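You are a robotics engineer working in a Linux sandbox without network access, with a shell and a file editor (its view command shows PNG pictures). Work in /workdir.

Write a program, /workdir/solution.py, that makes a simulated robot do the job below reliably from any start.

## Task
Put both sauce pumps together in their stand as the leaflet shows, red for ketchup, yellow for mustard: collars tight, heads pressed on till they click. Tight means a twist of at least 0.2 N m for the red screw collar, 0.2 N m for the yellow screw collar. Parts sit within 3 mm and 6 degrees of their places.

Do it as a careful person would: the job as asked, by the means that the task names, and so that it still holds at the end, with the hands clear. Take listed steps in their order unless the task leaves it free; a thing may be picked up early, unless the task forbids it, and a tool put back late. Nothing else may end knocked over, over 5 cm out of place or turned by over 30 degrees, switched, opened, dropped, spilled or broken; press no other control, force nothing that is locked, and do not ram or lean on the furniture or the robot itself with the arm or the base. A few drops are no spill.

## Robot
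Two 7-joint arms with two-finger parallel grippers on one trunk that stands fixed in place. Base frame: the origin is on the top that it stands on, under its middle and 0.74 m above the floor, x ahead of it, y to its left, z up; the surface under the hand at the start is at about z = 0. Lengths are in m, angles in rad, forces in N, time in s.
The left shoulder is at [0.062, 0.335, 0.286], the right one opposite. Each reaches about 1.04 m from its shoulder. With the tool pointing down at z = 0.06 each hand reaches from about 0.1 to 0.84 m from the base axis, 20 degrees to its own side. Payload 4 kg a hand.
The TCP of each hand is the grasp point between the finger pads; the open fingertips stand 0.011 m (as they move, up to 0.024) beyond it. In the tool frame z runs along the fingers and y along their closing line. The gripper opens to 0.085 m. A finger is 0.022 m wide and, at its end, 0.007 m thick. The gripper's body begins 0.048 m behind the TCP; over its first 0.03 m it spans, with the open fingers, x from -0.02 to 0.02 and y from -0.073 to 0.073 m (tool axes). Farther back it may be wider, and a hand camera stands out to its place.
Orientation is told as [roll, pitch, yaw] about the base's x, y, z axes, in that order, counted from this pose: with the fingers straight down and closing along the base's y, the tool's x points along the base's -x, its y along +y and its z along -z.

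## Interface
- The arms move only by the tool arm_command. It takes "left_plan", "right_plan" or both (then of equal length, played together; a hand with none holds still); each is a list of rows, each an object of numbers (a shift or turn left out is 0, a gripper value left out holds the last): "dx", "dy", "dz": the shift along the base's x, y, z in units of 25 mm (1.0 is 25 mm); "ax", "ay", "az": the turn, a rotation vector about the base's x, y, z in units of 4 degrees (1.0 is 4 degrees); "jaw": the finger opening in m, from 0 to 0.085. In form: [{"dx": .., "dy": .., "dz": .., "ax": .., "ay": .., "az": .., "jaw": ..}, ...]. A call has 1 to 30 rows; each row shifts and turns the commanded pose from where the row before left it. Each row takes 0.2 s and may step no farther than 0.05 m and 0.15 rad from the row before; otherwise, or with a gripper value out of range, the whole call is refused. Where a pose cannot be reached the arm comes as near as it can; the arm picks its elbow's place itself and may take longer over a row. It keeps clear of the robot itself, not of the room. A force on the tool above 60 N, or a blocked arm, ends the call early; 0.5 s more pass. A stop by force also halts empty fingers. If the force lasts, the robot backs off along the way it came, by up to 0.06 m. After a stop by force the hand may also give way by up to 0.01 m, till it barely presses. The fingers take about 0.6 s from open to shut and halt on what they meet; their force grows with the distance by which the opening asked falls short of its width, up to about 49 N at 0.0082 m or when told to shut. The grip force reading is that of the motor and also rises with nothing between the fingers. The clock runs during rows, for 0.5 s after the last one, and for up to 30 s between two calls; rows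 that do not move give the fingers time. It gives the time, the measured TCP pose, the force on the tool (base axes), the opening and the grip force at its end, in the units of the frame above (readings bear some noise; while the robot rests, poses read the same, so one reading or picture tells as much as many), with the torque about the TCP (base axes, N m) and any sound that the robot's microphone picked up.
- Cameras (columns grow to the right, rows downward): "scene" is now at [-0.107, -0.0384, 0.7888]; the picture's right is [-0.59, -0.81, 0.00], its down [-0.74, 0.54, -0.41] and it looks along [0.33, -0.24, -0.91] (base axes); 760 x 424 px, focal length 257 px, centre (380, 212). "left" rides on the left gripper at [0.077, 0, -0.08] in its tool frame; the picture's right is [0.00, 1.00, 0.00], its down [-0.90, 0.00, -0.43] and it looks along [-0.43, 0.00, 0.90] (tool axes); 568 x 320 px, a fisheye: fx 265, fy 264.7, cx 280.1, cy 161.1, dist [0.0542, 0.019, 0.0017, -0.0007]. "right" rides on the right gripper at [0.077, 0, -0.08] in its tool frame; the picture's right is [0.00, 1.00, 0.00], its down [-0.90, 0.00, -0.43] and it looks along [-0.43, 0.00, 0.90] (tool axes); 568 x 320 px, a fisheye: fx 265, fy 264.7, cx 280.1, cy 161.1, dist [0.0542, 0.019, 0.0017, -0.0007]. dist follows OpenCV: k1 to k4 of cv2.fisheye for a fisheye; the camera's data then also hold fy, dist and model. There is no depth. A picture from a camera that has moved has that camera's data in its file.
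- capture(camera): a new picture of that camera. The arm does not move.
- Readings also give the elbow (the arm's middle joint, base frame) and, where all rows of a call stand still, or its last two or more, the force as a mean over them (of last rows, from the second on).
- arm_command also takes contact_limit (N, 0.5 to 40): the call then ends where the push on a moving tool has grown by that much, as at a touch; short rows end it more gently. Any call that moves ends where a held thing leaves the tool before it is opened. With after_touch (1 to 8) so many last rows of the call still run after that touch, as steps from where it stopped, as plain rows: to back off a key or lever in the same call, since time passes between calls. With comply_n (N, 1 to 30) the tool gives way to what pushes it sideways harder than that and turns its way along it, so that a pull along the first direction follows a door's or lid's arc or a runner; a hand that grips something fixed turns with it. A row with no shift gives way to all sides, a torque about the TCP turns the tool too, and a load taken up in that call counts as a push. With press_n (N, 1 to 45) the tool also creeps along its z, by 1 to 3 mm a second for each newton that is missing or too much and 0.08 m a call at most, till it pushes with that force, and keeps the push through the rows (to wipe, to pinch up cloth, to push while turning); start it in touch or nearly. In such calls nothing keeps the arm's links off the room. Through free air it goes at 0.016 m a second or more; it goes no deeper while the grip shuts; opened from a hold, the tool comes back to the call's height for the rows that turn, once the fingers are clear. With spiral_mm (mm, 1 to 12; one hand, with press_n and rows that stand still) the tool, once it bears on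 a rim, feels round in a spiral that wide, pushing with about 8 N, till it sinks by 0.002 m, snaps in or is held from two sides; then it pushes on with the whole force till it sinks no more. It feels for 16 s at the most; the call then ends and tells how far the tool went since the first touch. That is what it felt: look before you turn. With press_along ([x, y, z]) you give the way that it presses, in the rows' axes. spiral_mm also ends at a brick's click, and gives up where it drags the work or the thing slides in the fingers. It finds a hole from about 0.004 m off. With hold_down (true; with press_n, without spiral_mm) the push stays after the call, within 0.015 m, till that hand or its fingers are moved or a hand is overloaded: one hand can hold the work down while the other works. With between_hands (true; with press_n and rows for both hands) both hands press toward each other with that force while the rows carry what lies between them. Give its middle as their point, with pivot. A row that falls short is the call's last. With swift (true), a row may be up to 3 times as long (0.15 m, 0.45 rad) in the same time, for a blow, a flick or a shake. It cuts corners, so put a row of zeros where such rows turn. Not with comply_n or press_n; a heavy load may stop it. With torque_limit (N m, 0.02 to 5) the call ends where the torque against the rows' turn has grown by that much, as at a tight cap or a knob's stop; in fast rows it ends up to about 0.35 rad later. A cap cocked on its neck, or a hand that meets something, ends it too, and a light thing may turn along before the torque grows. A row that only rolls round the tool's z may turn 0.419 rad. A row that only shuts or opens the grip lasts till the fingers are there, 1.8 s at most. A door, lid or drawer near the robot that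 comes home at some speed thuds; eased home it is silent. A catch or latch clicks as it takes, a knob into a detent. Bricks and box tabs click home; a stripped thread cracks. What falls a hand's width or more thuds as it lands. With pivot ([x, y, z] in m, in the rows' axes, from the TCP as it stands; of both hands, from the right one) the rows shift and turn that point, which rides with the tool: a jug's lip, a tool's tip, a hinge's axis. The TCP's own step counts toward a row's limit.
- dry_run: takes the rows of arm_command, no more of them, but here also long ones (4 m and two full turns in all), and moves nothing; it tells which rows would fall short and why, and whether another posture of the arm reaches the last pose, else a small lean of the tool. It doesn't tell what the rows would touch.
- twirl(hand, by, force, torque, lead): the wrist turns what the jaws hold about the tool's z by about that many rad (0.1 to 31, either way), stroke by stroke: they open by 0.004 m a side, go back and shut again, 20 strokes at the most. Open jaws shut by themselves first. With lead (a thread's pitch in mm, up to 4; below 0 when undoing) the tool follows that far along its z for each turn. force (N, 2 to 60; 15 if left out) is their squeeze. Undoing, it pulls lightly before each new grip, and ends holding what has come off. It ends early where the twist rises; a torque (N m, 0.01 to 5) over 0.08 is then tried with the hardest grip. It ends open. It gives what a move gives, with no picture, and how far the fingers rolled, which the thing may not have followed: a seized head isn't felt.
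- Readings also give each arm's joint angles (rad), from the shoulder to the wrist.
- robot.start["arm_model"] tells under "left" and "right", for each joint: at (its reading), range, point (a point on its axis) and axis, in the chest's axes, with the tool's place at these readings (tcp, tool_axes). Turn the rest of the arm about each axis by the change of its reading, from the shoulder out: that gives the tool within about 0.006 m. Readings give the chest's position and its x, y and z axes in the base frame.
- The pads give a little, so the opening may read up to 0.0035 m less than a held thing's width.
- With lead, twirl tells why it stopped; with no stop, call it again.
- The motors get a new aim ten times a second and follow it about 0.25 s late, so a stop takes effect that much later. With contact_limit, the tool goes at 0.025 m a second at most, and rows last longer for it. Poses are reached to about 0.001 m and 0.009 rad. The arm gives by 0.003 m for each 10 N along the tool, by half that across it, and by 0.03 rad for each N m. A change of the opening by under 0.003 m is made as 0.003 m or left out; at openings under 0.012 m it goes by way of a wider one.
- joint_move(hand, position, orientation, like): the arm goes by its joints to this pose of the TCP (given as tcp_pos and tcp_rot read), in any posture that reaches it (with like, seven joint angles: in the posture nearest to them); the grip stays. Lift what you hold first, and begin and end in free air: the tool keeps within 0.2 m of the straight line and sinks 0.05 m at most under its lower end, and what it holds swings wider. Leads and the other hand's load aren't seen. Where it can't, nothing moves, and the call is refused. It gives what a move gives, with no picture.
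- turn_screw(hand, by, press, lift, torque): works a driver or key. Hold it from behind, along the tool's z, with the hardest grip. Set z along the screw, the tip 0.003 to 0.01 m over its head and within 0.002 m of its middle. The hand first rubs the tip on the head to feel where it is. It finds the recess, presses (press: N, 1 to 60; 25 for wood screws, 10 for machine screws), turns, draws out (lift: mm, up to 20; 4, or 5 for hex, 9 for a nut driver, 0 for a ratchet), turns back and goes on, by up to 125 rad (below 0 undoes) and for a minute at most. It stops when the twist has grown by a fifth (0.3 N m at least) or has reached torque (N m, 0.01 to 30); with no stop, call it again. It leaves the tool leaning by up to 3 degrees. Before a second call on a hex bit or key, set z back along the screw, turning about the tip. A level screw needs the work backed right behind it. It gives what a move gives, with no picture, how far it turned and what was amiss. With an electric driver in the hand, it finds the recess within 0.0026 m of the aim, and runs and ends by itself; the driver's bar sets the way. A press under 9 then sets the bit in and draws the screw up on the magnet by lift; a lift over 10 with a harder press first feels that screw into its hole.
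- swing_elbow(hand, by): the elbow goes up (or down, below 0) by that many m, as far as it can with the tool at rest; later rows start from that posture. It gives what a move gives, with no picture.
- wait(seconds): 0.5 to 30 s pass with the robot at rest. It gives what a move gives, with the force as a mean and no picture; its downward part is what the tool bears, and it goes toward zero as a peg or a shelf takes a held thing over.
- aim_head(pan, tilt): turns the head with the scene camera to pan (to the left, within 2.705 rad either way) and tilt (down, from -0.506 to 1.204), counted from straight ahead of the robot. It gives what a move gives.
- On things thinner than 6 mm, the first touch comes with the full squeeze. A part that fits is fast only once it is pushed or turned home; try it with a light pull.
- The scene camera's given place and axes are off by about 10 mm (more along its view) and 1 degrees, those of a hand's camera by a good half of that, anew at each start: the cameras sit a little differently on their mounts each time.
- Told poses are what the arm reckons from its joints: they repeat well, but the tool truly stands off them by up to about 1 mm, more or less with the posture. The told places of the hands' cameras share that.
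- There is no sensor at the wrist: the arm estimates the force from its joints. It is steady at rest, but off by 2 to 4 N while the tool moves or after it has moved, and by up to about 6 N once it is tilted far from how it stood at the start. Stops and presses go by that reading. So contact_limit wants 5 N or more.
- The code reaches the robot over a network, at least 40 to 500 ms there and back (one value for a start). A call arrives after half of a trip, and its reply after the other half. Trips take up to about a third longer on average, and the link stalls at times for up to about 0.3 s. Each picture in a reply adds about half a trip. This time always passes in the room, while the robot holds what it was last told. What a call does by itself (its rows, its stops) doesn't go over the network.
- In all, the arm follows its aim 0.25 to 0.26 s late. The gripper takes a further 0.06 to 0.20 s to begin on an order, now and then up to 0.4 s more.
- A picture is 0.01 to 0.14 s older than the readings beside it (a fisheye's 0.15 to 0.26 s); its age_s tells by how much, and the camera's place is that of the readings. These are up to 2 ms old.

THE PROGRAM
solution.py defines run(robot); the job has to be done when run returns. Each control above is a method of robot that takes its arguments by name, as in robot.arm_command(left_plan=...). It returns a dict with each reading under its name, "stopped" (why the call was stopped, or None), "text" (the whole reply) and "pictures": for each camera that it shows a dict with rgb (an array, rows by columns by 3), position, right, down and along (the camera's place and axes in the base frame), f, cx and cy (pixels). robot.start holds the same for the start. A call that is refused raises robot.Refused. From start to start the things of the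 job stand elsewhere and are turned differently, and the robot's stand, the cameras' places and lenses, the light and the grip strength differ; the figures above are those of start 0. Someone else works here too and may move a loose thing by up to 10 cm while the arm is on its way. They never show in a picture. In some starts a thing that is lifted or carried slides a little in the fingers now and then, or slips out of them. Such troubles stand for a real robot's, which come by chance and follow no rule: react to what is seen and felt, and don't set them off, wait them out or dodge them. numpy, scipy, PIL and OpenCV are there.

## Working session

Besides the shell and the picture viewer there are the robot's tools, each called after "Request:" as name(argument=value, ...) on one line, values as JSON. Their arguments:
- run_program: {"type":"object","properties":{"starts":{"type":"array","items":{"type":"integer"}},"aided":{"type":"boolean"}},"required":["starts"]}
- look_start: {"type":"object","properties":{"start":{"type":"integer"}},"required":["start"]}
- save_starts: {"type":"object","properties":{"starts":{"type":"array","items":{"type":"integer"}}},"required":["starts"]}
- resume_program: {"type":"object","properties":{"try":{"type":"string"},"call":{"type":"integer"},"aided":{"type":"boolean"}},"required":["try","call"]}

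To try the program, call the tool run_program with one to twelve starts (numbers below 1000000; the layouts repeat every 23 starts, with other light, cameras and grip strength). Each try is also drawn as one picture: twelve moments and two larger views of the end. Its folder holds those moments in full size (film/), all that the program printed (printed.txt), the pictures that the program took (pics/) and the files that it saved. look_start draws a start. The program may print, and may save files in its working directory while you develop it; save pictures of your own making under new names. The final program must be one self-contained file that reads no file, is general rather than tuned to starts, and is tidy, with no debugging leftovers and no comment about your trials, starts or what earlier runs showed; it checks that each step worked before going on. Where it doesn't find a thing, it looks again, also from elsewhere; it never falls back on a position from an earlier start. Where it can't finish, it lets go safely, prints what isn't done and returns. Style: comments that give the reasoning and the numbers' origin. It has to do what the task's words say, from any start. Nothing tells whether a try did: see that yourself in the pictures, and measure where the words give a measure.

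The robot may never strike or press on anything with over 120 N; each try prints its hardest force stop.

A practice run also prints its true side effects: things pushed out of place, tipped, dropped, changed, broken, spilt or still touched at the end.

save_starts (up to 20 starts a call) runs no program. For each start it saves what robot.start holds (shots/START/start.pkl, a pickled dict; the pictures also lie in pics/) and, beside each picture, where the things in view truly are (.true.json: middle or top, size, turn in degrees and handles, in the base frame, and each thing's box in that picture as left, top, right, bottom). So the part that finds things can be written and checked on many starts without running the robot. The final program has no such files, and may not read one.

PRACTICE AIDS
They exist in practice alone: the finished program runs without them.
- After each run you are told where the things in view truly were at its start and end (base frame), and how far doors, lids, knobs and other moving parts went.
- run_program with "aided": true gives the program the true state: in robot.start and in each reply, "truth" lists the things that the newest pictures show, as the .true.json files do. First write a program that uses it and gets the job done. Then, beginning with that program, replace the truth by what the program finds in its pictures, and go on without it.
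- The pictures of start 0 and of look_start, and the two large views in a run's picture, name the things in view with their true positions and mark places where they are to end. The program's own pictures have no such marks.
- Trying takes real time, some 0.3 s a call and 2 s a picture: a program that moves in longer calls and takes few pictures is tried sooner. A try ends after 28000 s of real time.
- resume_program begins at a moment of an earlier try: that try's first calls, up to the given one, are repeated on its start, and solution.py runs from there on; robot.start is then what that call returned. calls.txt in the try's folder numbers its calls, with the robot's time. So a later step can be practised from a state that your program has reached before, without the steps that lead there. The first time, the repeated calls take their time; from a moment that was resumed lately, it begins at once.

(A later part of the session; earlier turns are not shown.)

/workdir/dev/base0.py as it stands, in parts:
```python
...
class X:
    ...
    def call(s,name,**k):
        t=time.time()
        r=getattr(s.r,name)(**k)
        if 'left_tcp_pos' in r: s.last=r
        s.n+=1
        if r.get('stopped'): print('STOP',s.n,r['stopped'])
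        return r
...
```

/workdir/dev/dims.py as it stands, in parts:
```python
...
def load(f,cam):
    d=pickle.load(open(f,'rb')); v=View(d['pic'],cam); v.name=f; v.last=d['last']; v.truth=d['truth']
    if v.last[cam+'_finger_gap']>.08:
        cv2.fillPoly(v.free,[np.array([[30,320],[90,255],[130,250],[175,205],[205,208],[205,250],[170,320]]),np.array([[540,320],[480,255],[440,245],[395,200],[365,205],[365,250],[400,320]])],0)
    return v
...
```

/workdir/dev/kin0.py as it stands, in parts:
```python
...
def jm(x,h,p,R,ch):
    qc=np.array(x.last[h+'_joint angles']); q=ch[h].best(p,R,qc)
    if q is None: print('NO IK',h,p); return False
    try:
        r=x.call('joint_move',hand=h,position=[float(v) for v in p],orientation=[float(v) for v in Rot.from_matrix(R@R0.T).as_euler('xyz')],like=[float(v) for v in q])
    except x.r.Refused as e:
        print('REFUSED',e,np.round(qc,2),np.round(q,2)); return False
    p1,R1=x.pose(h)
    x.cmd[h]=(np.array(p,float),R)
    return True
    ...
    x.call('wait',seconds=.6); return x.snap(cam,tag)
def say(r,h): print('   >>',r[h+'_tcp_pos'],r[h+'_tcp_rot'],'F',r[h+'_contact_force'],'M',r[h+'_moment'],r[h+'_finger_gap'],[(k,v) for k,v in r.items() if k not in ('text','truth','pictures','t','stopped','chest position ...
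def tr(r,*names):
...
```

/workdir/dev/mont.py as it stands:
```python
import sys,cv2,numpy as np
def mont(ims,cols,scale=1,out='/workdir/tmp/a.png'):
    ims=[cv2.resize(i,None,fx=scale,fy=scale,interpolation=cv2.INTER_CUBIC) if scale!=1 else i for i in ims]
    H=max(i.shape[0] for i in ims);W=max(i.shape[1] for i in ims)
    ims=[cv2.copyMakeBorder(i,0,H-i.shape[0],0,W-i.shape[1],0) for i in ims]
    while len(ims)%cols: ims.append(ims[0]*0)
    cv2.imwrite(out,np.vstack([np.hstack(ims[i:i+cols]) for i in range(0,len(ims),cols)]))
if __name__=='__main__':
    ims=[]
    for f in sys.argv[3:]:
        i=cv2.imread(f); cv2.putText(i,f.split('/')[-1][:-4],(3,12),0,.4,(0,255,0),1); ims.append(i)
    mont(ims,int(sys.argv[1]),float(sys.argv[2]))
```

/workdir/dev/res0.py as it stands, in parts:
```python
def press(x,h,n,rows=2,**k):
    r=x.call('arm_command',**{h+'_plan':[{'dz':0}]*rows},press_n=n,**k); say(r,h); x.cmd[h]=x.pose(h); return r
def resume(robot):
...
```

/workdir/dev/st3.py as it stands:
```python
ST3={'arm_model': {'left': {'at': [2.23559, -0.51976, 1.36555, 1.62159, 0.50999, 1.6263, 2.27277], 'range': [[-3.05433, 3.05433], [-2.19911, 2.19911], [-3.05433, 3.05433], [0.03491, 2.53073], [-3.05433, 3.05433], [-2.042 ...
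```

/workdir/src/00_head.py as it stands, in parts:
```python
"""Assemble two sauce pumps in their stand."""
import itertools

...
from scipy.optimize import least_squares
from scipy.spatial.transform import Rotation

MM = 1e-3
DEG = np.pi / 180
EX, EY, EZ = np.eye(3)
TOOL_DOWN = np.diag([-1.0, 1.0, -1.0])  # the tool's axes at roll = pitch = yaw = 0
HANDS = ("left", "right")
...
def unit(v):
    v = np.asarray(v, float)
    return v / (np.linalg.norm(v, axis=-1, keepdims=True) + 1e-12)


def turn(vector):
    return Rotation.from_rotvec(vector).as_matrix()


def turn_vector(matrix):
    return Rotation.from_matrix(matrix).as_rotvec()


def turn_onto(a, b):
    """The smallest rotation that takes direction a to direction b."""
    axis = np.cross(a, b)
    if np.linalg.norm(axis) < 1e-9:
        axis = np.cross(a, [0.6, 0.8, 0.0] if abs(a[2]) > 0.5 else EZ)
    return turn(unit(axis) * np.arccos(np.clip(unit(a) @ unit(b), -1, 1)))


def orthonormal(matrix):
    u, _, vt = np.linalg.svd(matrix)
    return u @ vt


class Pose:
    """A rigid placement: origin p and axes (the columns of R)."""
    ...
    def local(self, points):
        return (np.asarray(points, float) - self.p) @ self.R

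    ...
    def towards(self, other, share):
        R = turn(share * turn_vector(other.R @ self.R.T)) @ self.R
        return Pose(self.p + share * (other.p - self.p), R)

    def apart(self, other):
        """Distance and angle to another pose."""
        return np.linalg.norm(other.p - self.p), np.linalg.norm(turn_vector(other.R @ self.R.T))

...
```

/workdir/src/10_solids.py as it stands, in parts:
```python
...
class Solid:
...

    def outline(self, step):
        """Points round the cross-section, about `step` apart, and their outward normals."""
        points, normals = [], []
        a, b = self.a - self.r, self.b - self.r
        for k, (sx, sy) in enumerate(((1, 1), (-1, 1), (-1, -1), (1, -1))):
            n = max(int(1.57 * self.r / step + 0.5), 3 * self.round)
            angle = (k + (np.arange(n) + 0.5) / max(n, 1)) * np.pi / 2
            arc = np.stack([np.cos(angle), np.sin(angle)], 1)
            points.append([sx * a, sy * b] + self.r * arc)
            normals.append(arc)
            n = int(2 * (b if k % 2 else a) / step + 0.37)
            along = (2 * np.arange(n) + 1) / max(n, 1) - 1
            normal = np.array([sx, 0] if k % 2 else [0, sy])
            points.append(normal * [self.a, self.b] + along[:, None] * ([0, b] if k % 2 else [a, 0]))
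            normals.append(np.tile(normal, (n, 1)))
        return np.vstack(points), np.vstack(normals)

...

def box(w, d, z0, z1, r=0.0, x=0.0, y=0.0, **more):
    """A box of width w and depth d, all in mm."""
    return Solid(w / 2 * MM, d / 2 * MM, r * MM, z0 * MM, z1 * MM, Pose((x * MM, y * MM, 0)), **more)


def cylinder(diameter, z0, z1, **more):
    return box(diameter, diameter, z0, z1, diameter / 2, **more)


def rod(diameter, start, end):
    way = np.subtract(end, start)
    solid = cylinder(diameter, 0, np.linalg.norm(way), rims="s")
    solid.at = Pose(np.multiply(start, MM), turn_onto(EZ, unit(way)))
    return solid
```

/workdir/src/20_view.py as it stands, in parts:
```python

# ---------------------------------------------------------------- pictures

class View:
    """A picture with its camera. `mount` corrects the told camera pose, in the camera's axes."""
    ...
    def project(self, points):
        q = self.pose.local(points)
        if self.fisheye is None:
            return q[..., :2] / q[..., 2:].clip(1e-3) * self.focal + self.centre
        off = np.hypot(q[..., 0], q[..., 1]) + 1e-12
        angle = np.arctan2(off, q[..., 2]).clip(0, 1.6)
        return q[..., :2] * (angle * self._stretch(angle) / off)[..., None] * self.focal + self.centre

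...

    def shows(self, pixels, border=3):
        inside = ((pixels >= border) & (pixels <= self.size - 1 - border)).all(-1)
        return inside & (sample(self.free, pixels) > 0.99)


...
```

View /workdir/tmp/a.png

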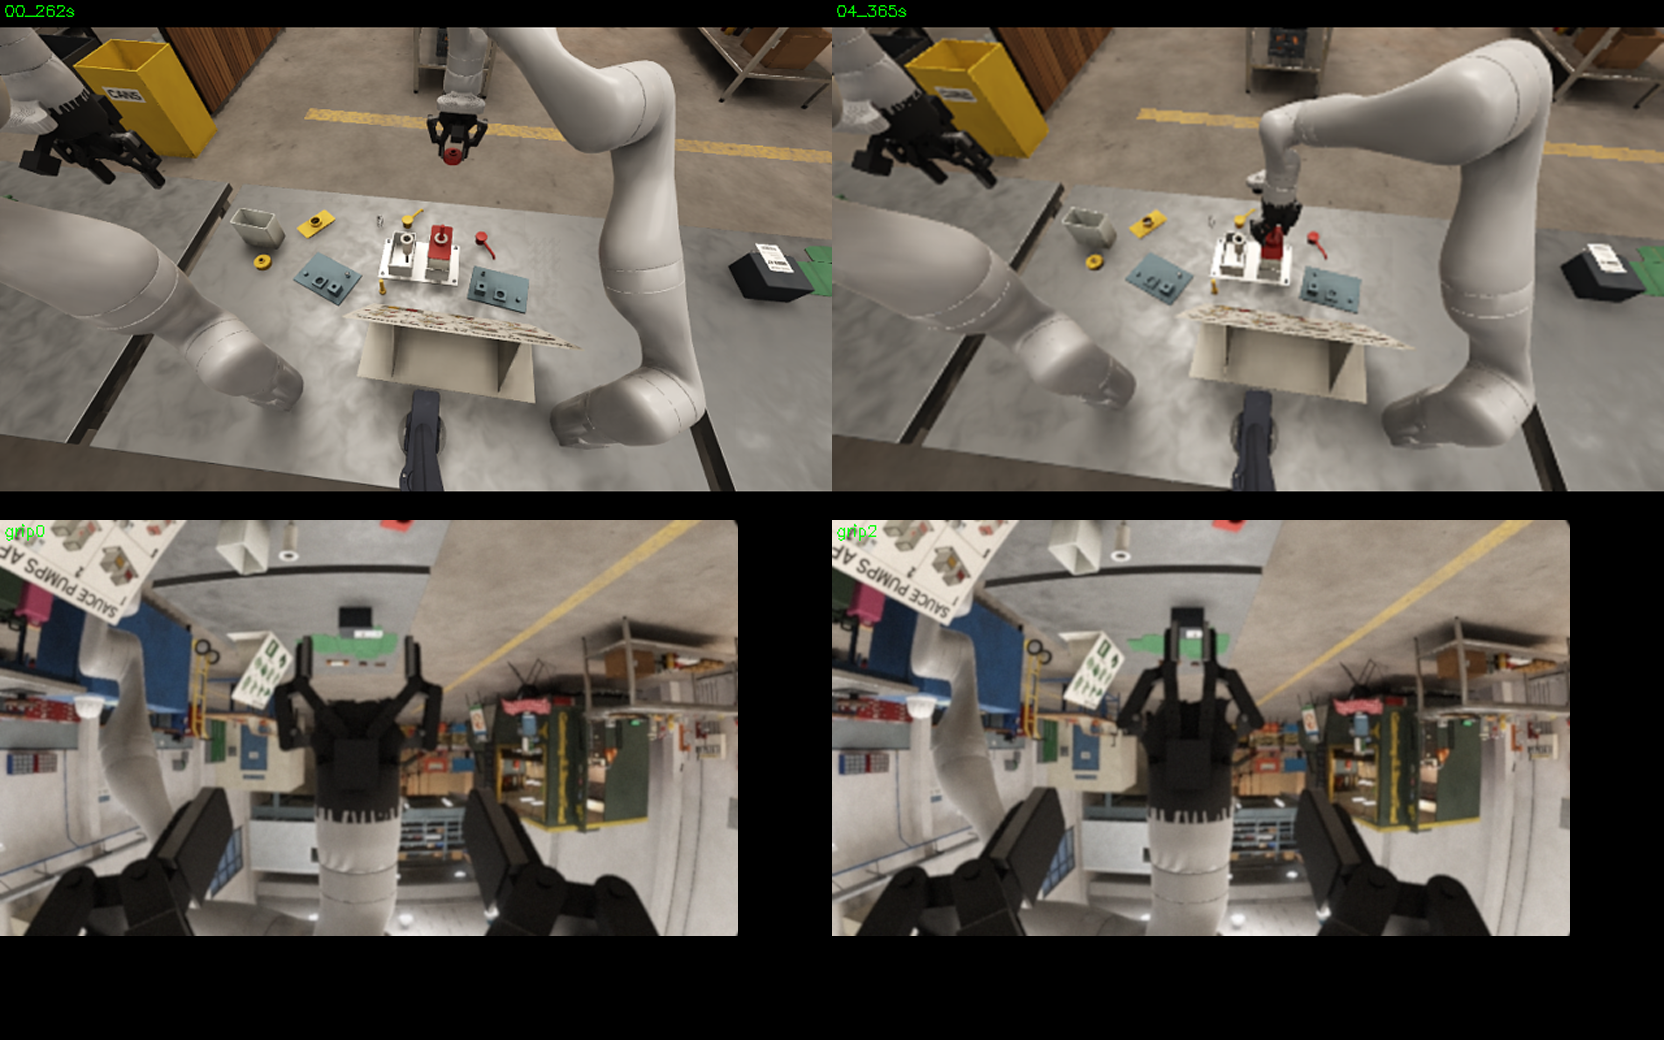

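```bash
cd /workdir && cat > src/40_arm.py <<'E'


# ---------------------------------------------------------------- the arm's kinematics and bulk

OPEN = 0.085
CAMERA = Pose((0.077, 0, -0.08), orthonormal(np.transpose([[0, 1, 0], [-0.9, 0, -0.43], [-0.43, 0, 0.9]])))
UPPER_ARM_AND_FOREARM = 0.735  # shoulder to wrist, from the arm model
WRIST_TO_TCP = 0.31
LIMIT_MARGIN = 0.15  # nearer a joint limit the robot swings its elbow to escape it


def fingertip(gap):
    """How far the tips stand beyond the TCP. The fingers ride on 57.5 mm links: 11 mm open, 24 mm shut."""
    return 0.0112 + np.sqrt(0.0575 ** 2 - (gap / 2 - 0.0057) ** 2) - 0.044


@functools.lru_cache(maxsize=None)
def gripper_balls(gap_mm):
    """The gripper with its cameras as spheres: rows of x, y, z, radius in the tool frame."""
    y, tip = gap_mm / 2, fingertip(gap_mm * MM) / MM
    knuckle, driver = (y + 25, tip - 51), (52 + 0.12 * gap_mm, -70 - 0.2 * gap_mm)
    links = [((-7, 0, 7), (y + 4, tip - 4), (y + 4, tip - 35), 4),  # pad
             ((-4, 4), (y + 8, tip - 30), (y + 17, tip - 46), 8),  # back of the finger
             ((-6, 6), knuckle, driver, 11),
             ((-12, 12), knuckle, (13, -82), 8)]
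    balls = [(x, side * along[0], along[1], radius)
             for xs, a, b, radius in links for x in xs for side in (-1, 1)
             for along in np.linspace(a, b, int(np.hypot(*np.subtract(a, b)) / radius / 1.3) + 2)]
    balls += [(0, side * 20, -80, 26) for side in (-1, 1)]  # palm
    balls += [(0, 0, z, 41) for z in (-105, -130, -160, -190)]
    balls += [(85, 0, -97, 30), (55, 0, -115, 25)]  # the hand camera and its bracket
    balls += [(55, y, -165, 26) for y in (-28, 0, 28)]  # the wrist's own camera housing
    return np.array(balls) * MM


def gripper(gap):
    return gripper_balls(round(min(gap, OPEN) / MM))


class Arm:
    """Kinematics from the model that the robot tells at the start. All calls take batches of postures."""

    def __init__(self, start, name):
        model = start["arm_model"][name]
        chest = Pose(start["chest position"], orthonormal(np.transpose(start["chest axes"])))
        self.zero = np.array(model["at"])
        self.low, self.high = np.transpose(model["range"]) + [[LIMIT_MARGIN], [-LIMIT_MARGIN]]
        self.points, self.axes = chest(model["point"]), unit(model["axis"]) @ chest.R.T
        self.tool = chest @ Pose(model["tcp"], orthonormal(np.transpose(model["tool_axes"])))
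        self.shoulder = np.append(self.points[0, :2], self.points[1, 2])
        # Random postures, looked up by where they put the wrist and the tool, seed the solver.
        library = np.random.default_rng(0).uniform(self.low, self.high, (120000, 7))
        p, R, joints, _ = self.forward(library)
        usable = (joints[:, 3, 2] > joints[:, [1, 5], 2].mean(1)) & (R[:, 2, 2] < 0.4) & (p[:, 2] < 0.6)
        self.library = library[usable]
        self.index = cKDTree(self._key(p[usable], R[usable]))

    @staticmethod
    def _key(p, R):
        return np.hstack([p - WRIST_TO_TCP * R[:, :, 2], 0.25 * R[:, :, 2], 0.08 * R[:, :, 0]])

    def forward(self, q):
        """The TCP's position and axes, and a point on each joint with the joint's axis."""
        q = np.atleast_2d(q) - self.zero
        R, shift = np.tile(np.eye(3), (len(q), 1, 1)), np.zeros((len(q), 3))
        points, axes = np.empty((2, len(q), 7, 3))
        for i, (point, axis) in enumerate(zip(self.points, self.axes)):
            points[:, i], axes[:, i] = R @ point + shift, R @ axis
            cross, angle = np.cross(np.eye(3), axis), q[:, i, None, None]
            R = R @ (np.eye(3) + np.sin(angle) * cross + (1 - np.cos(angle)) * (cross @ cross))
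            shift = points[:, i] - R @ point
        return R @ self.tool.p + shift, R @ self.tool.R, points, axes

    def pose(self, q):
        p, R, _, _ = self.forward(q)
        return Pose(p[0], R[0])

    def link_balls(self, q):
        """Spheres along the links from the shoulder to the gripper, as (postures, spheres, 4)."""
        _, _, joints, _ = self.forward(q)
        centres = [joints[:, a] + share * (joints[:, b] - joints[:, a])
                   for a, b, n in ((1, 3, 9), (3, 5, 7), (5, 6, 4)) for share in np.arange(n) / n]
        radii = np.repeat([0.065, 0.055, 0.05], [10, 7, 3])  # the joints' housings bulge sideways
        return np.dstack([np.stack(centres, 1), np.tile(radii, (len(joints), 1))])

    def solve(self, p, R, q, rounds, near=None):
        """Damped least squares. With `near`, the spare freedom lifts the elbow and stays near that posture."""
        for k in range(rounds + 1):
            p1, R1, points, axes = self.forward(q)
            error = np.hstack([p - p1, 0.3 * turn_vector(R @ R1.transpose(0, 2, 1))])
            if k == rounds:
                return q, np.linalg.norm(error, axis=1)
            jacobian = np.dstack([np.cross(axes, p1[:, None] - points), 0.3 * axes])
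            inverse = jacobian @ np.linalg.inv(jacobian.transpose(0, 2, 1) @ jacobian + 1e-4 * np.eye(6))
            step = (inverse @ error[..., None])[..., 0]
            if near is not None and k < rounds - 5:
                wish = 0.1 * (near - q).clip(-1, 1)
                wish[:, :3] += 4 * np.cross(axes[:, :3], points[:, 3:4] - points[:, :3])[..., 2]
                wish += 2 * ((self.low + 0.25 - q).clip(0) - (q - self.high + 0.25).clip(0))
                step += wish - (inverse @ (jacobian.transpose(0, 2, 1) @ wish[..., None]))[..., 0]
            step *= np.minimum(1, 0.4 / np.abs(step).max(1).clip(1e-9))[:, None]
            q = (q + step).clip(self.low, self.high)

    def spans(self, pose):
        """A quick test that rules out poses beyond the arm's length."""
        return np.linalg.norm(pose.p - WRIST_TO_TCP * pose.axis - self.shoulder) < UPPER_ARM_AND_FOREARM - 0.003

    def postures(self, poses, near, seeds=10):
        """For each pose its postures as (cost, joint angles), the best first."""
        if not poses:
            return []
        p, R = np.array([pose.p for pose in poses]), np.array([pose.R for pose in poses])
        q = self.library[self.index.query(self._key(p, R), seeds)[1]]
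        q[:, 0] = near
        q, error = self.solve(p.repeat(seeds, 0), R.repeat(seeds, 0), q.reshape(-1, 7), 24, near)
        _, _, joints, _ = self.forward(q)
        # The cost is about the seconds of travel, with more for a low elbow and for cramped joints.
        reach = unit(joints[:, 5] - self.shoulder)
        elbow = joints[:, 3] - self.shoulder
        sideways = 1 - unit(elbow - reach * (elbow * reach).sum(1)[:, None])[:, 2]
        cramped = (0.2 - np.minimum(q - self.low, self.high - q)).clip(0).sum(1)
        cost = 2 * np.abs(q - near).max(1) + 0.5 * np.abs(q - near).sum(1) + 6 * sideways + 20 * cramped
        cost[error > 3e-4] = np.inf
        found = []
        for costs, angles in zip(cost.reshape(-1, seeds), q.reshape(-1, seeds, 7)):
            found.append([])
            for i in np.argsort(costs)[:np.isfinite(costs).sum()]:
                if all(np.abs(angles[i] - other).max() > 0.3 for _, other in found[-1]):
                    found[-1].append((costs[i], angles[i]))
        return found

    def follow(self, q, poses):
        """The postures that straight rows through these poses lead to; None where they would fall short."""
        path = [q]
        for pose in poses:
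            start = self.pose(path[-1])
            n = int(np.dot(start.apart(pose), (1 / 0.02, 1 / 0.1))) + 1
            for between in (start.towards(pose, (k + 1) / n) for k in range(n)):
                q, error = self.solve(between.p[None], between.R[None], path[-1][None], 3)
                if error[0] > 1e-3 or np.abs(q[0] - path[-1]).max() > 0.35:
                    return None
                path.append(q[0])
        return np.array(path)
E
sed -i 's/^import itertools/import functools\nimport itertools/; s/^from scipy.spatial.transform import Rotation/from scipy.spatial import cKDTree\nfrom scipy.spatial.transform import Rotation/' src/00_head.py
cat > dev/lib.py <<'E'
import sys,pickle,glob,time,json,os; sys.path.insert(0,'/workdir/dev')
from mont import mont
for _f in sorted(glob.glob('/workdir/src/*.py')): exec(compile(open(_f).read(),_f,'exec'))
np.set_printoptions(precision=3,suppress=True,linewidth=170)
def six(x): return Pose(np.array(x[:3])*MM,turn(np.array(x[3:6])*DEG))
def start_of(n): return pickle.load(open(f'/workdir/shots/{n%23}/start.pkl','rb'))
def tool_of(last,h): return Pose(last[h+'_tcp_pos'],Rotation.from_euler('xyz',last[h+'_tcp_rot']).as_matrix()@TOOL_DOWN)
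E
cat > tmp/t.py <<'E'
exec(open('dev/lib.py').read())
s=start_of(3); t=time.time(); A={h:Arm(s,h) for h in HANDS}; print(time.time()-t,len(A['left'].library),len(gripper(.085)))
for h in HANDS:
    a=A[h]; q0=np.array(s[h+'_joint angles'])
    P=[Pose((.45,0,.2),turn(EZ*y*DEG)@TOOL_DOWN) for y in range(0,360,45)]+[Pose((1.05,-.125,.11),turn(EZ*.2)@turn(EY*-75*DEG)@turn(EZ*np.pi)@TOOL_DOWN)]
    t=time.time(); R=a.postures(P,q0); print(time.time()-t)
    for r in R: print(len(r),*(r[0] if r else ()),a.forward(r[0][1])[2][0,3] if r else '')
ims=[]
for f,h,oh in (('runs/006_start3/grip0','left','right'),('runs/006_start3/grip2','left','right'),('runs/011_start3/c1','right',None),('runs/009_start3/plunger_over','right',None)):
    d=pickle.load(open(f+'.pkl','rb'))
    M={'right':six([-.95,-.38,-7.33,.93,.08,.73]),'left':six([6.07,.88,-1.09,-.19,-.01,-.14])}
    if oh and np.linalg.norm(tool_of(d['last'],h)(CAMERA.p)-d['pic']['position'])>.01: h,oh=oh,h
    v=View(d['pic'],h,M[h]); print((tool_of(d['last'],h)@CAMERA).apart(v.told))
    im=cv2.resize(v.rgb[:,:,::-1],None,fx=2,fy=2); im=(255*(im/255)**.6).astype(np.uint8); m=np.zeros(im.shape[:2],np.uint8)
    for k in (h,oh):
        if not k: continue
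        b=gripper(d['last'][k+'_finger_gap']); c=tool_of(d['last'],k)(b[:,:3]); r=b[:,3]
        if k!=h: l=A[k].link_balls(np.array(d['last'][k+'_joint angles']))[0]; c=np.vstack([c,l[:,:3]]); r=np.r_[r,l[:,3]]
        q=v.pose.local(c); dist=np.linalg.norm(q,axis=1)
        for px,rr,dd,qq in zip(v.project(c),r,dist,q):
            if qq[2]>.35*dd and dd>1.3*rr: cv2.circle(m,tuple((px*2+.5).round().astype(int).tolist()),int(2*265*np.arcsin(rr/dd)+.5),255,-1)
    cv2.drawContours(im,cv2.findContours(m,cv2.RETR_LIST,1)[0],-1,(0,255,0),1); ims.append(im)
mont(ims,2,.8)
E
python3 tmp/t.py
```

```text
0.7251057624816895 45412 117
0.02485179901123047
5 5.819382978416412 [ 0.906  0.574  0.34   1.447 -0.199  1.154  2.606] [0.207 0.152 0.638]
4 5.770943040223468 [ 0.956  0.583  0.424  1.449 -0.249  1.163  1.862] [0.2   0.143 0.636]
3 6.101897287163654 [ 0.989  0.59   0.481  1.451 -0.283  1.17   1.104] [0.195 0.136 0.634]
4 7.907297809452986 [ 0.989  0.59   0.481  1.451 -0.283  1.17   0.319] [0.195 0.136 0.634]
4 9.87059446130721 [ 0.99   0.59   0.482  1.451 -0.284  1.17  -0.467] [0.195 0.136 0.634]
4 11.239631224365594 [ 1.112  0.63   0.699  1.455  2.724 -1.209  1.997] [0.177 0.108 0.623]
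5 11.342205671807413 [ 1.124  0.636  0.724  1.455  2.708 -1.214  1.225] [0.176 0.105 0.622]
4 16.525449632736898 [ 1.074  0.615  0.632  1.454 -0.376  1.195 -2.747] [0.183 0.117 0.627]
0 
0.0300295352935791
5 2.663884492242437 [ 0.562  0.581 -0.229  1.431  0.137  1.146  2.331] [ 0.257 -0.212  0.638]
5 6.381217262548395 [ 0.315  0.665 -0.676  1.419  0.426  1.206  2.888] [ 0.306 -0.257  0.619]
5 12.03106395250151 [-2.074 -0.653 -2.426  1.42   2.705 -1.23   1.262] [ 0.17  -0.095  0.617]
4 11.503618959808177 [ 0.619  0.572 -0.133  1.433  0.079  1.141 -1.549] [ 0.248 -0.203  0.64 ]
4 9.539042846185191 [ 0.621  0.572 -0.13   1.433  0.077  1.141 -0.762] [ 0.248 -0.202  0.64 ]
3 7.577747513040303 [ 0.618  0.572 -0.135  1.433  0.08   1.141  0.021] [ 0.248 -0.203  0.64 ]
3 5.615044565623908 [ 0.617  0.572 -0.136  1.433  0.081  1.141  0.806] [ 0.248 -0.203  0.64 ]
4 3.6604323007446844 [ 0.606  0.574 -0.155  1.433  0.092  1.142  1.582] [ 0.25  -0.205  0.64 ]
3 7.299386626663117 [ 0.128  1.551 -0.446  0.42  -0.406 -0.146  0.848] [ 0.478 -0.282  0.297]
(np.float64(0.0005805193803713716), np.float64(0.0029038590397319104))
(np.float64(0.0007392048727579477), np.float64(0.003158743687056131))
(np.float64(0.0012079359452722587), np.float64(0.0015664902171372232))
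(np.float64(0.0010631127064154439), np.float64(0.002269754813274761))
```

View /workdir/tmp/a.png

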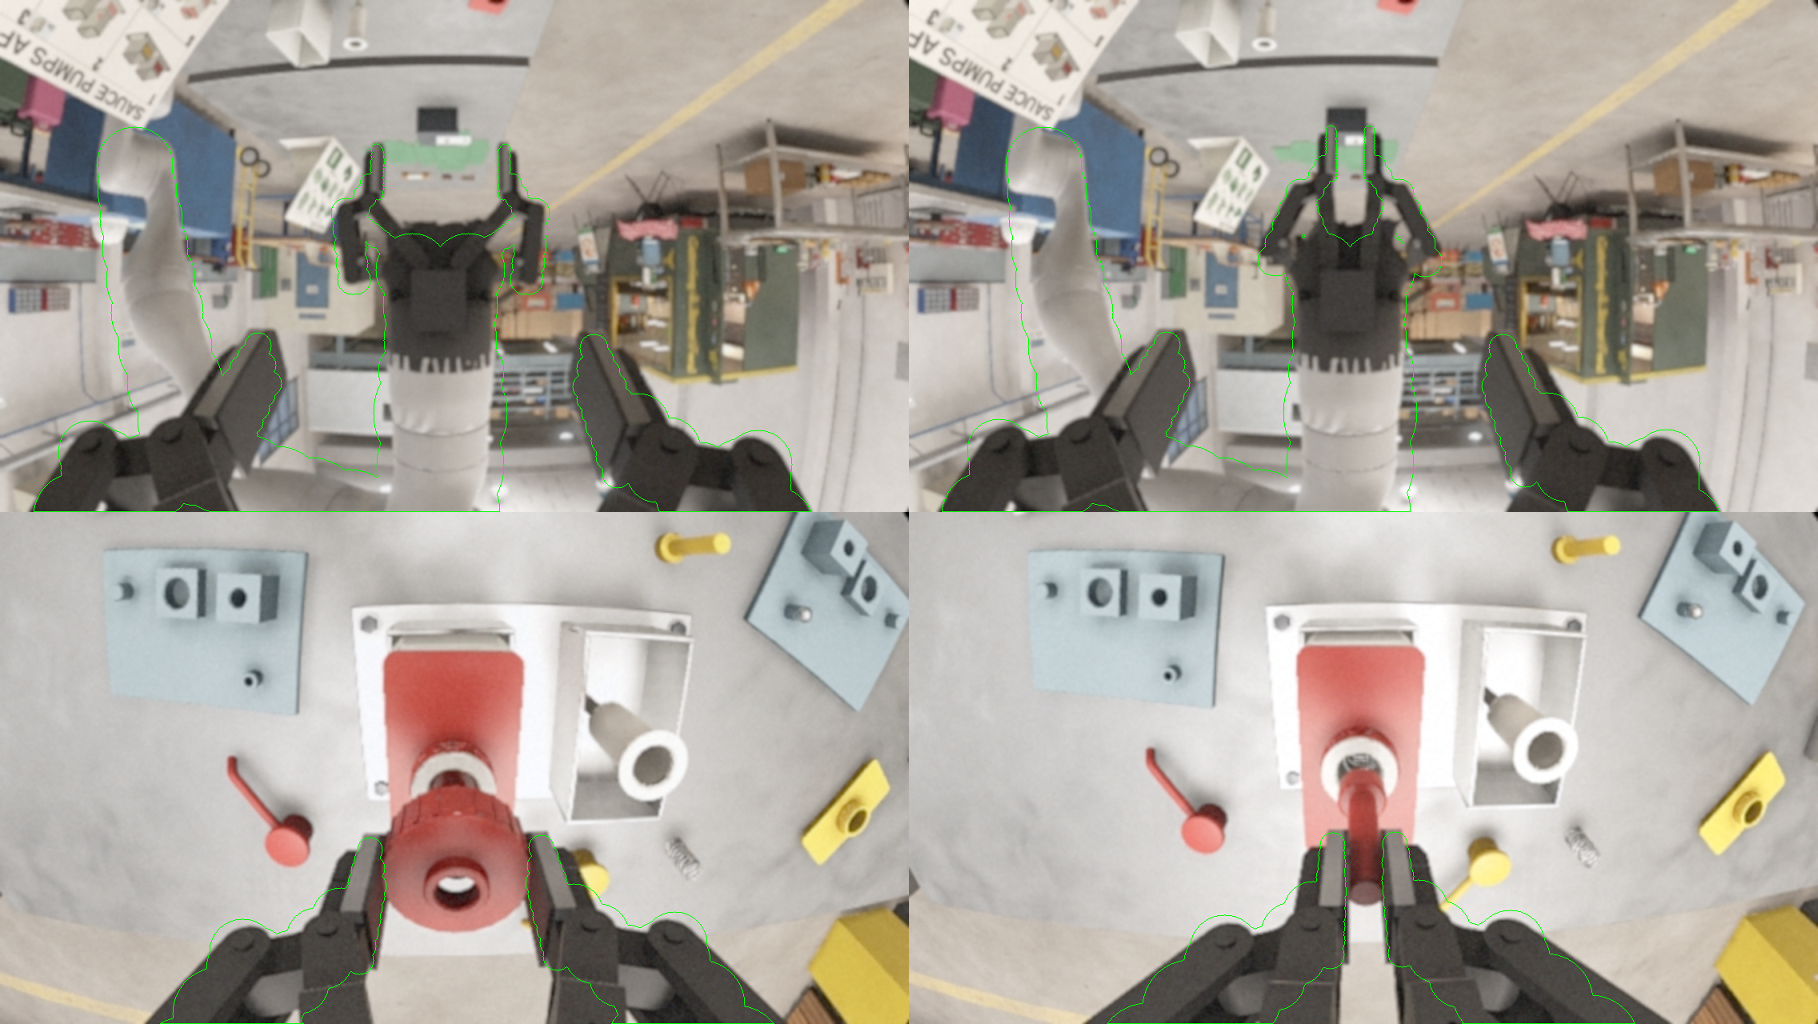

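```bash
cd /workdir && python3 - <<'E'
import re
s=open('src/40_arm.py').read()
old=s[s.index("    knuckle, driver = "):s.index("    balls = [(x, side")]
new='''    knuckle, driver = (y + 25, tip - 52), (52 + 0.12 * gap_mm, -70 - 0.2 * gap_mm)
    links = [((-7, 0, 7), (y + 4, tip - 4), (y + 4, tip - 35), 4),  # pad
             ((-4, 4), (y + 9, tip - 11), (y + 10, tip - 35), 5),  # its backing
             ((-6, 6), (y + 10, tip - 45), knuckle, 9),
             ((-5, 5), knuckle, driver, 10),
             ((-12, 12), (y + 11, tip - 52), (15, -82), 8)]
'''
s=s.replace(old,new).replace("(0, side * 20, -80, 26)","(0, side * 18, -73, 26)")
open('src/40_arm.py','w').write(s)

s=open('src/10_solids.py').read()
old=s[s.index("    def outline(self, step):"):s.index("def box(")]
new='''    @functools.lru_cache(maxsize=None)
    def outline(self, step):
        """Points round the cross-section, about `step` apart, and their outward normals, both at z = 0."""
        points, normals = [], []
        a, b = self.a - self.r, self.b - self.r
        for k, (sx, sy) in enumerate(((1, 1), (-1, 1), (-1, -1), (1, -1))):
            n = max(int(1.57 * self.r / step + 0.5), 3 * self.round)
            angle = (k + (np.arange(n) + 0.5) / max(n, 1)) * np.pi / 2
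            arc = np.outer(np.cos(angle), EX) + np.outer(np.sin(angle), EY)
            points.append([sx * a, sy * b, 0] + self.r * arc)
            normals.append(arc)
            n = int(2 * (b if k % 2 else a) / step + 0.37)
            normal, half = (sx * EX, b * EY) if k % 2 else (sy * EY, a * EX)
            points.append(normal * [self.a, self.b, 0] + np.outer((2 * np.arange(n) + 1) / max(n, 1) - 1, half))
            normals.append(np.tile(normal, (n, 1)))
        return np.vstack(points), np.vstack(normals)

    def skin(self, step):
        """Points spread over the outer wall."""
        heights = np.linspace(self.z0, self.z1, int((self.z1 - self.z0) / step) + 2)
        return self.at(np.vstack([self.outline(step)[0] + z * EZ for z in heights]))

    def edges(self, eye, step, is_hole=False):
        """What shows as an edge from the eye: points, tangents, outward normals and whether an end face lies inside."""
        eye = self.at.local(eye)
        ring, normal = self.outline(step)
        around, normal = np.cross(EZ, normal), -normal if is_hole else normal
        found = [(np.zeros((0, 3)), EZ, EZ, False)]
        if "o" in self.rims:
            middle = EZ * (self.z0 + self.z1) / 2
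            face = turn_onto(EZ, unit(eye - middle)).T
            found.append((middle + ring @ face, around @ face, normal @ face, False))
        if "t" in self.rims:
            found.append((ring + self.z1 * EZ, around, normal, eye[2] > self.z1))
        if "b" in self.rims:
            found.append((ring + self.z0 * EZ, around, normal, False))
        if "s" in self.rims:
            n = int((self.z1 - self.z0) / step + 0.37)
            line = np.outer(self.z0 + (self.z1 - self.z0) * (np.arange(n) + 0.5) / max(n, 1), EZ)
            found += [(foot + line, EZ, outward, False) for foot, outward in self._side_lines(eye * [1, 1, 0])]
        found = [(p, np.broadcast_to(t, p.shape), np.broadcast_to(n, p.shape), np.full(len(p), lit))
                 for p, t, n, lit in found]
        if self.hole:
            found.append(self.hole.edges(eye, step, True))
        points, tangents, normals, lit = map(np.concatenate, zip(*found))
        return self.at(points), tangents @ self.at.R.T, normals @ self.at.R.T, lit

    def _side_lines(self, eye):
        """The upright edges: sharp corners, or where the line of sight grazes a rounded one."""
        for sign in np.array([[1, 1, 0], [-1, 1, 0], [-1, -1, 0], [1, -1, 0]]):
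            centre = sign * [self.a - self.r, self.b - self.r, 0]
            away = eye - centre
            if self.r == 0:
                yield centre, unit(sign)
            elif np.linalg.norm(away) > self.r:
                for side in (-1, 1):
                    angle = np.arctan2(away[1], away[0]) + side * np.arccos(self.r / np.linalg.norm(away))
                    normal = np.array([np.cos(angle), np.sin(angle), 0])
                    if (normal * sign)[:2].min() > 0:
                        yield centre + self.r * normal, normal


'''
s=s.replace(old,new)
open('src/10_solids.py','w').write(s)

s=open('src/20_view.py').read()
s=s.replace('''    def shows(self''','''    def hide(self, balls):
        """Mask what these spheres (rows of x, y, z, radius) cover."""
        q = self.pose.local(balls[:, :3])
        far = np.linalg.norm(q, axis=1)
        ahead = (q[:, 2] > 0.2 * far) & (far > 1.3 * balls[:, 3])
        radii = 1.1 * self.focal[0] * np.arcsin(balls[ahead, 3] / far[ahead]) + 2  # a fisheye widens them
        for pixel, radius in zip(self.project(balls[ahead, :3]).round().astype(int).tolist(), radii):
            cv2.circle(self.free, pixel, int(radius), 0, -1)

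    def pixel_size(self, point):
        return np.linalg.norm(point - self.pose.p) / self.focal[0]

    def shows(self''')
open('src/20_view.py','w').write(s)
E
cat > src/30_things.py <<'E'


# ---------------------------------------------------------------- the things of the job

class Kind:
    """A shape. `symmetry` is how often it repeats in a turn about its z (0: it is round)."""

    def __init__(self, name, solids, symmetry=1):
        self.name, self.solids, self.symmetry = name, solids, symmetry
        self.skin = np.vstack([solid.skin(max(0.006, (solid.a + solid.b) / 8)) for solid in solids])
        self.middle = (self.skin.min(0) + self.skin.max(0)) / 2
        self.radius = np.linalg.norm(self.skin - self.middle, axis=1).max() + 0.005
        self.height = self.skin[:, 2].max()


class Thing:
    def __init__(self, kind, pose=None, colour=None):
        self.kind, self.pose, self.colour = kind, pose or Pose(), colour

    def __str__(self):
        return f"{self.colour} {self.kind.name}" if self.colour in SAUCES else self.kind.name

    def at(self, pose):
        return Thing(self.kind, pose, self.colour)

    @property
    def middle(self):
        return self.pose(self.kind.middle)

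    def distance(self, points):
        q = self.pose.local(points)
        return np.min([solid.distance(q) for solid in self.kind.solids], 0)

    def crossed(self, points, eye):
        q, eye = self.pose.local(points), self.pose.local(eye)
        return sum(solid.crossed(q, eye) for solid in self.kind.solids)


def clearance(balls, things, floor=0.0, enough=0.06):
    """For each set of spheres (..., sphere, 4) the room to the counter and to the things, up to `enough`."""
    centres, radii = balls[..., :3], balls[..., 3]
    room = np.minimum(centres[..., 2] - radii - floor, enough)
    low, high = centres.reshape(-1, 3).min(0), centres.reshape(-1, 3).max(0)
    for thing in things:
        middle, reach = thing.middle, thing.kind.radius + enough
        if np.linalg.norm(middle - middle.clip(low, high)) < reach + radii.max():
            near = ((centres - middle) ** 2).sum(-1) < (reach + radii) ** 2
            room[near] = np.minimum(room[near], thing.distance(centres[near]) - radii[near])
    return room.min(-1)


def carried(balls, p, R):
    """Spheres given in a moving frame, for each of its positions p and axes R."""
    centres = balls[:, :3] @ R.transpose(0, 2, 1) + p[:, None]
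    return np.dstack([centres, np.tile(balls[:, 3], (len(p), 1))])


SAUCES = ("red", "yellow")

# The mast of the head camera stands at the origin and leans back.
MAST = Thing(Kind("mast", [cylinder(125, 0, 120), box(260, 80, 0, 900, x=-80)]))
E
cat > src/60_hand.py <<'E'


# ---------------------------------------------------------------- moving

TRAVEL_ROOM = 0.02  # kept round the arm and its load on free moves
BLIND_HEIGHT = 0.28  # the leaflet's easel, the tallest thing on the counter, is 0.265 m high


class Trouble(Exception):
    """Something didn't go as planned; the caller looks again and tries anew."""


class Cell:
    """The robot and what it knows of its surroundings."""

    def __init__(self, robot):
        self.robot, self.readings, self.heard = robot, robot.start, ""
        self.things = []
        self.floor = BLIND_HEIGHT  # nothing goes lower till the counter has been surveyed
        self.hands = [Hand(self, name) for name in HANDS]

    def call(self, name, **arguments):
        try:
            reply = getattr(self.robot, name)(**arguments)
        except self.robot.Refused as refusal:
            raise Trouble(f"{name} was refused: {refusal}") from None
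        if "left_tcp_pos" in reply:
            self.readings = reply
        self.heard += str(reply.get("heard", ""))
        return reply

    def photograph(self, camera, mount=None):
        self.call("wait", seconds=0.6)  # the arm settles, and a fisheye's picture is up to 0.26 s old
        view = View(self.call("capture", camera=camera)["pictures"][camera], camera, mount)
        for hand in self.hands:
            view.hide(carried(gripper(hand.gap), hand.pose.p[None], hand.pose.R[None])[0])
            view.hide(hand.arm.link_balls(hand.joints)[0, :None if hand.name != camera else -4])
            view.hide(np.array([[*hand.arm.shoulder[:2], z, 0.048] for z in np.arange(0.04, 0.3, 0.03)]))
        return view


class Hand:
    """One arm with its gripper and camera."""

    def __init__(self, cell, name):
        self.cell, self.name, self.arm = cell, name, Arm(cell.readings, name)
        self.mount = Pose()  # how the camera truly sits, relative to where it is told to be
        self.aim = self.pose  # rows count from the commanded pose, which is not told
        self.load, self.hold = None, None  # the thing in the fingers, and its pose in the tool frame
        self.rest = None  # the parking posture while the arm is parked
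        self.base = Thing(Kind("base", [cylinder(96, 0, 340)]), Pose(self.arm.shoulder * [1, 1, 0]))

    # ---- readings

    def read(self, key):
        return np.array(self.cell.readings[f"{self.name}_{key}"])

    @property
    def pose(self):
        return Pose(self.read("tcp_pos"), Rotation.from_euler("xyz", self.read("tcp_rot")).as_matrix() @ TOOL_DOWN)

    @property
    def joints(self):
        return self.read("joint angles")

    @property
    def gap(self):
        return float(self.read("finger_gap").clip(0, OPEN))

    @property
    def other(self):
        return self.cell.hands[self.cell.hands[0] is self]

    def look(self):
        return self.cell.photograph(self.name, self.mount)

    # ---- room

    def bulk(self, q):
        """The arm in this posture as an obstacle for the other one."""
        p, _, joints, _ = self.arm.forward(q)
        knots = np.vstack([joints[0, [1, 3, 5]], p]) / MM
        return Thing(Kind("arm", [rod(width, a - 30 * unit(b - a), b + 30 * unit(b - a))
                                  for width, a, b in zip((140, 130, 220), knots, knots[1:])]))

    def obstacles(self, skip=(), other_posture=None):
        other = self.other
        return [MAST, other.base, other.bulk(other.joints if other_posture is None else other_posture),
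                *(thing for thing in self.cell.things if thing not in skip and thing is not self.load)]

    def tool_balls(self, gap=None, kind=None, hold=None):
        """The gripper and a load as spheres in the tool frame; by default as they are now."""
        if gap is None:
            gap, kind, hold = self.gap, self.load and self.load.kind, self.hold
        if kind is None:
            return gripper(gap)
        return np.vstack([gripper(gap), np.c_[hold(kind.skin), np.full(len(kind.skin), MM)]])

    def room(self, q, balls, obstacles):
        """For each posture the room round the links and round these spheres, which ride with the tool."""
        p, R, joints, _ = self.arm.forward(q)
        links, tool = self.arm.link_balls(q)[:, 3:], carried(balls, p, R)
        room = clearance(np.hstack([links[:, 9:], tool]), [self.base, *obstacles], self.cell.floor)
        room = np.minimum(room, clearance(links[:, :9], obstacles))
        shoulder, upper_arm = joints[:, 1:2], joints[:, 3:4] - joints[:, 1:2]
        offset = tool[..., :3] - shoulder
        share = ((offset * upper_arm).sum(-1) / (upper_arm ** 2).sum(-1)).clip(0, 1)
        to_upper_arm = np.linalg.norm(offset - share[..., None] * upper_arm, axis=-1) - tool[..., 3] - 0.07
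        return np.minimum(room, to_upper_arm.min(1))

    # ---- free moves, by the joints

    def route(self, goal):
        """Postures that lead to the goal along clear straight lines in joint space: direct, or by way of higher ones."""
        start, balls, obstacles = self.joints, self.tool_balls(), self.obstacles()
        ends = np.array([start, goal])
        ends_p, ends_room = self.arm.forward(ends)[0], self.room(ends, balls, obstacles)

        def clear(a, b):
            path = np.linspace(a, b, int(np.abs(b - a).max() / 0.03) + 2)
            # An end that is tight itself asks for less, but the room has to grow away from it.
            away = np.linalg.norm(self.arm.forward(path)[0][:, None] - ends_p, axis=2)
            needed = np.minimum((ends_room - 0.003 + 0.1 * away).min(1), TRAVEL_ROOM)
            return (self.room(path, balls, obstacles) >= needed).all()

        def shifted(q, by):
            pose = self.arm.pose(q)
            return self.arm.solve(pose.p[None] + by, pose.R[None], q[None], 6)[0][0]

        def detours():
            yield []
            for up in (0.05, 0.1, 0.18, 0.28):
                a, b = shifted(start, up * EZ), shifted(goal, up * EZ)
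                yield from ([a], [b], [shifted((start + goal) / 2, up * EZ)], [a, b])
            rng = np.random.default_rng(0)
            for _ in range(150):
                a, b = (shifted(q, rng.uniform((-0.08, -0.08, 0), (0.08, 0.08, 0.3))) for q in ends)
                yield [a, ((a + b) / 2 + rng.normal(0, 0.5, 7)).clip(self.arm.low, self.arm.high), b]

        for vias in detours():
            knots = [start, *vias, goal]
            if all(clear(a, b) for a, b in zip(knots, knots[1:])):
                return [q for a, b in zip(knots, knots[1:]) for q in self._legs(a, b)]
        raise Trouble(f"no clear way for the {self.name} arm")

    def _legs(self, a, b):
        """Split a line till joint_move has no reason to leave it: it wants 0.2 m of bow and 0.05 m of sag at most."""
        p = self.arm.forward(np.linspace(a, b, 11))[0]
        bow = np.linalg.norm(p - np.linspace(p[0], p[-1], 11), axis=1).max()
        if bow < 0.14 and p[:, 2].min() > p[[0, -1], 2].min() - 0.03:
            return [b]
        return self._legs(a, (a + b) / 2) + self._legs((a + b) / 2, b)

    def travel(self, goal, pose=None):
        """Go to a posture; `pose` is the exact pose that it stands for."""
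        legs = self.route(goal)
        self.rest = None
        for q in legs:
            aim = pose if pose is not None and q is legs[-1] else self.arm.pose(q)
            reply = self.cell.call("joint_move", hand=self.name, position=aim.p.tolist(), like=q.tolist(),
                                   orientation=Rotation.from_matrix(aim.R @ TOOL_DOWN).as_euler("xyz").tolist())
            self.aim = self.pose if reply["stopped"] else aim
            if reply["stopped"]:
                raise Trouble(f"the {self.name} arm was stopped: {reply['stopped']}")

    def best_of(self, poses, extra_costs=None):
        """Of these poses the one that is cheapest to reach with room round it, as (posture, pose)."""
        extra_costs = np.zeros(len(poses)) if extra_costs is None else extra_costs
        spanned = [i for i, pose in enumerate(poses) if self.arm.spans(pose)]
        options = [(cost + extra_costs[i], i, q)
                   for i, found in zip(spanned, self.arm.postures([poses[i] for i in spanned], self.joints, 6))
                   for cost, q in found]
        balls, obstacles = self.tool_balls(), self.obstacles()
        for _, i, q in sorted(options, key=lambda option: option[0]):
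            if self.room(q[None], balls, obstacles)[0] >= TRAVEL_ROOM:
                return q, poses[i]
        raise Trouble(f"the {self.name} arm reaches none of the poses")

    def parking(self):
        """A posture high up and turned out to the arm's own side, out of the other arm's way."""
        if self.rest is not None:
            return self.rest
        heading = np.sign(self.arm.shoulder[1]) * 55 * DEG
        spot = self.arm.shoulder + turn(heading * EZ) @ [0.42, 0, 0.16]
        poses = [Pose(spot, turn(heading * EZ) @ turn(-lean * EY) @ turn(yaw * EZ) @ TOOL_DOWN)
                 for lean in (0, 30 * DEG) for yaw in np.arange(8) * 45 * DEG]
        return min((option for found in self.arm.postures(poses, self.joints, 6) for option in found),
                   key=lambda option: option[0])[1]

    def park(self):
        if self.rest is None:
            posture = self.parking()
            self.travel(posture)
            self.rest = posture

    # ---- straight moves and the fingers

    def rows(self, rows, **guard):
        return self.cell.call("arm_command", **{f"{self.name}_plan": rows}, **guard)

    def glide(self, pose, speed=0.1, **guard):
        """A straight move. Returns whether it got to its end without a stop."""
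        start = self.aim
        far, angle = start.apart(pose)
        n = min(int(max(far / (0.2 * speed), angle / 0.1)) + 1, 30)  # a row lasts 0.2 s
        step = np.r_[(pose.p - start.p) / 0.025, turn_vector(pose.R @ start.R.T) / (4 * DEG)] / n
        reply = self.rows([dict(zip(("dx", "dy", "dz", "ax", "ay", "az"), step.tolist()))] * n, **guard)
        self.aim = pose
        if reply["stopped"]:  # the command then lies on the line, as far along as the tool got
            self.aim = start.towards(pose, (self.pose.p - start.p) @ (pose.p - start.p) / max(far, MM) ** 2)
        return not reply["stopped"]

    def jaw(self, gap):
        self.rows([{"jaw": float(min(gap, OPEN))}])


def camera_pose(target, direction, distance, roll=0.0):
    """The tool pose whose camera looks at the target along `direction`. At roll 0 it rides on the far side."""
    level = unit(direction * [1, 1, 0])
    down = turn(roll * direction) @ unit(np.cross(direction, np.cross(-level - EZ, direction)))
    return Pose(target - distance * direction, np.transpose([np.cross(down, direction), down, direction])) \
        @ CAMERA.inverse()


def slant(heading, off_vertical):
    """A direction that points down, leaning toward a heading."""
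    return turn(heading * EZ) @ [np.sin(off_vertical), 0, -np.cos(off_vertical)]
E
cat > tmp/t.py <<'E'
exec(open('dev/lib.py').read())
class FR:
    Refused=KeyError
    def __init__(s,n): s.start=start_of(n)
import itertools
cell=Cell(FR(3))
# survey: (heading from the arm's own side inward, radius of target, lean)
def survey(hand):
    side=-np.sign(hand.arm.shoulder[1]); out=[]
    for hd,r,lean in ((-35,.36,3),(5,.36,3),(42,.36,3),(78,.38,12),(50,.68,15),(27,.82,20),(3,.8,20),(-24,.72,15)):
        h=side*hd*DEG; t=hand.arm.shoulder*[1,1,0]+turn(h*EZ)@[r,0,0]; d=slant(h,lean*DEG)
        out.append(camera_pose(t,d,.45/np.cos(lean*DEG)))
    return out
pic=start_of(3)['pictures']['left']; V=[]
for hand in cell.hands:
    q=hand.joints
    for P in survey(hand):
        r=hand.arm.postures([P],q)[0]; q=r[0][1]
        print(hand.name,P.p,round(r[0][0],1),q,hand.room(q[None],hand.tool_balls(),[MAST,hand.other.base]))
        v=View(pic,'left'); v.pose=P@CAMERA; v.hide(carried(gripper(.085),P.p[None],P.R[None])[0]); V.append(v)
G=np.stack(np.meshgrid(np.arange(-.2,1.2,.004),np.arange(-.9,.9,.004),indexing='ij'),-1); ims=[]
pts=[eval(l[l.index('['):l.index(']')+1]) for l in open('tmp/list.txt') if l.startswith('   ') and 'leaflet' not in l]
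for z in (0.01,.11):
    P=np.dstack([G,np.full(G.shape[:2],z)]); c=sum((v.shows(v.project(P),8)&(np.linalg.norm(P-v.pose.p,axis=2)<(.45-z)*1.65)).astype(int) for v in V)
    im=cv2.applyColorMap((c.clip(0,6)*42).astype(np.uint8),cv2.COLORMAP_JET)
    for p in pts: cv2.circle(im,(int((p[1]+.9)/.004),int((p[0]+.2)/.004)),1,(0,0,0),-1)
    print(np.bincount([c[int((p[0]+.2)/.004),int((p[1]+.9)/.004)] for p in pts]))
    ims.append(np.ascontiguousarray(im[::-1,::-1]))
mont(ims,2,1.3)
E
python3 tmp/t.py
```

```text
left [0.311 0.506 0.343] 12.6 [ 0.035 -0.419  0.373  2.149  0.347  0.922 -0.411] [0.049]
left [0.366 0.303 0.343] 4.5 [ 0.294 -0.369  0.128  2.142  0.108  0.871 -0.124] [0.049]
left [0.288 0.125 0.343] 4.5 [ 0.647 -0.361 -0.047  2.138 -0.046  0.867  0.059] [0.049]
left [0.116 0.064 0.34 ] 8.7 [ 1.131 -0.57  -0.077  2.314 -0.196  0.755  0.25 ] [0.014]
left [ 0.415 -0.094  0.339] 3.9 [ 1.074  0.15   0.237  1.841 -0.112  0.449  0.103] [0.045]
left [0.647 0.031 0.339] 2.4 [ 0.635  0.363  0.233  1.618 -0.259  0.383  0.221] [0.045]
left [0.698 0.297 0.339] 2.0 [ 0.261  0.32   0.284  1.685 -0.299  0.365  0.26 ] [0.045]
left [0.602 0.571 0.339] 2.3 [-0.113  0.246  0.391  1.731 -0.257  0.485  0.224] [0.045]
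right [ 0.311 -0.506  0.343] 11.2 [-0.698 -0.36  -0.048  2.137 -0.046  0.867  0.059] [0.049]
right [ 0.366 -0.303  0.343] 4.8 [-0.197 -0.365 -0.165  2.134 -0.148  0.876  0.182] [0.049]
right [ 0.288 -0.125  0.343] 4.9 [ 0.348 -0.37  -0.223  2.132 -0.2    0.885  0.245] [0.049]
right [ 0.116 -0.064  0.34 ] 9.1 [ 0.993 -0.576 -0.125  2.312 -0.307  0.78   0.391] [0.014]
right [0.415 0.094 0.339] 4.0 [ 0.974  0.151  0.122  1.837 -0.06   0.448  0.057] [0.045]
right [ 0.647 -0.031  0.339] 2.2 [ 0.599  0.362  0.182  1.616 -0.205  0.38   0.175] [0.045]
right [ 0.698 -0.297  0.339] 2.0 [ 0.249  0.32   0.267  1.684 -0.282  0.364  0.246] [0.045]
right [ 0.602 -0.571  0.339] 2.3 [-0.124  0.246  0.376  1.729 -0.247  0.485  0.216] [0.045]
[ 0  0  2  3 26 33 67 77 66 34 24 16 13  0  1]
[  0   4  15  47  49  64 104  61  18]
```

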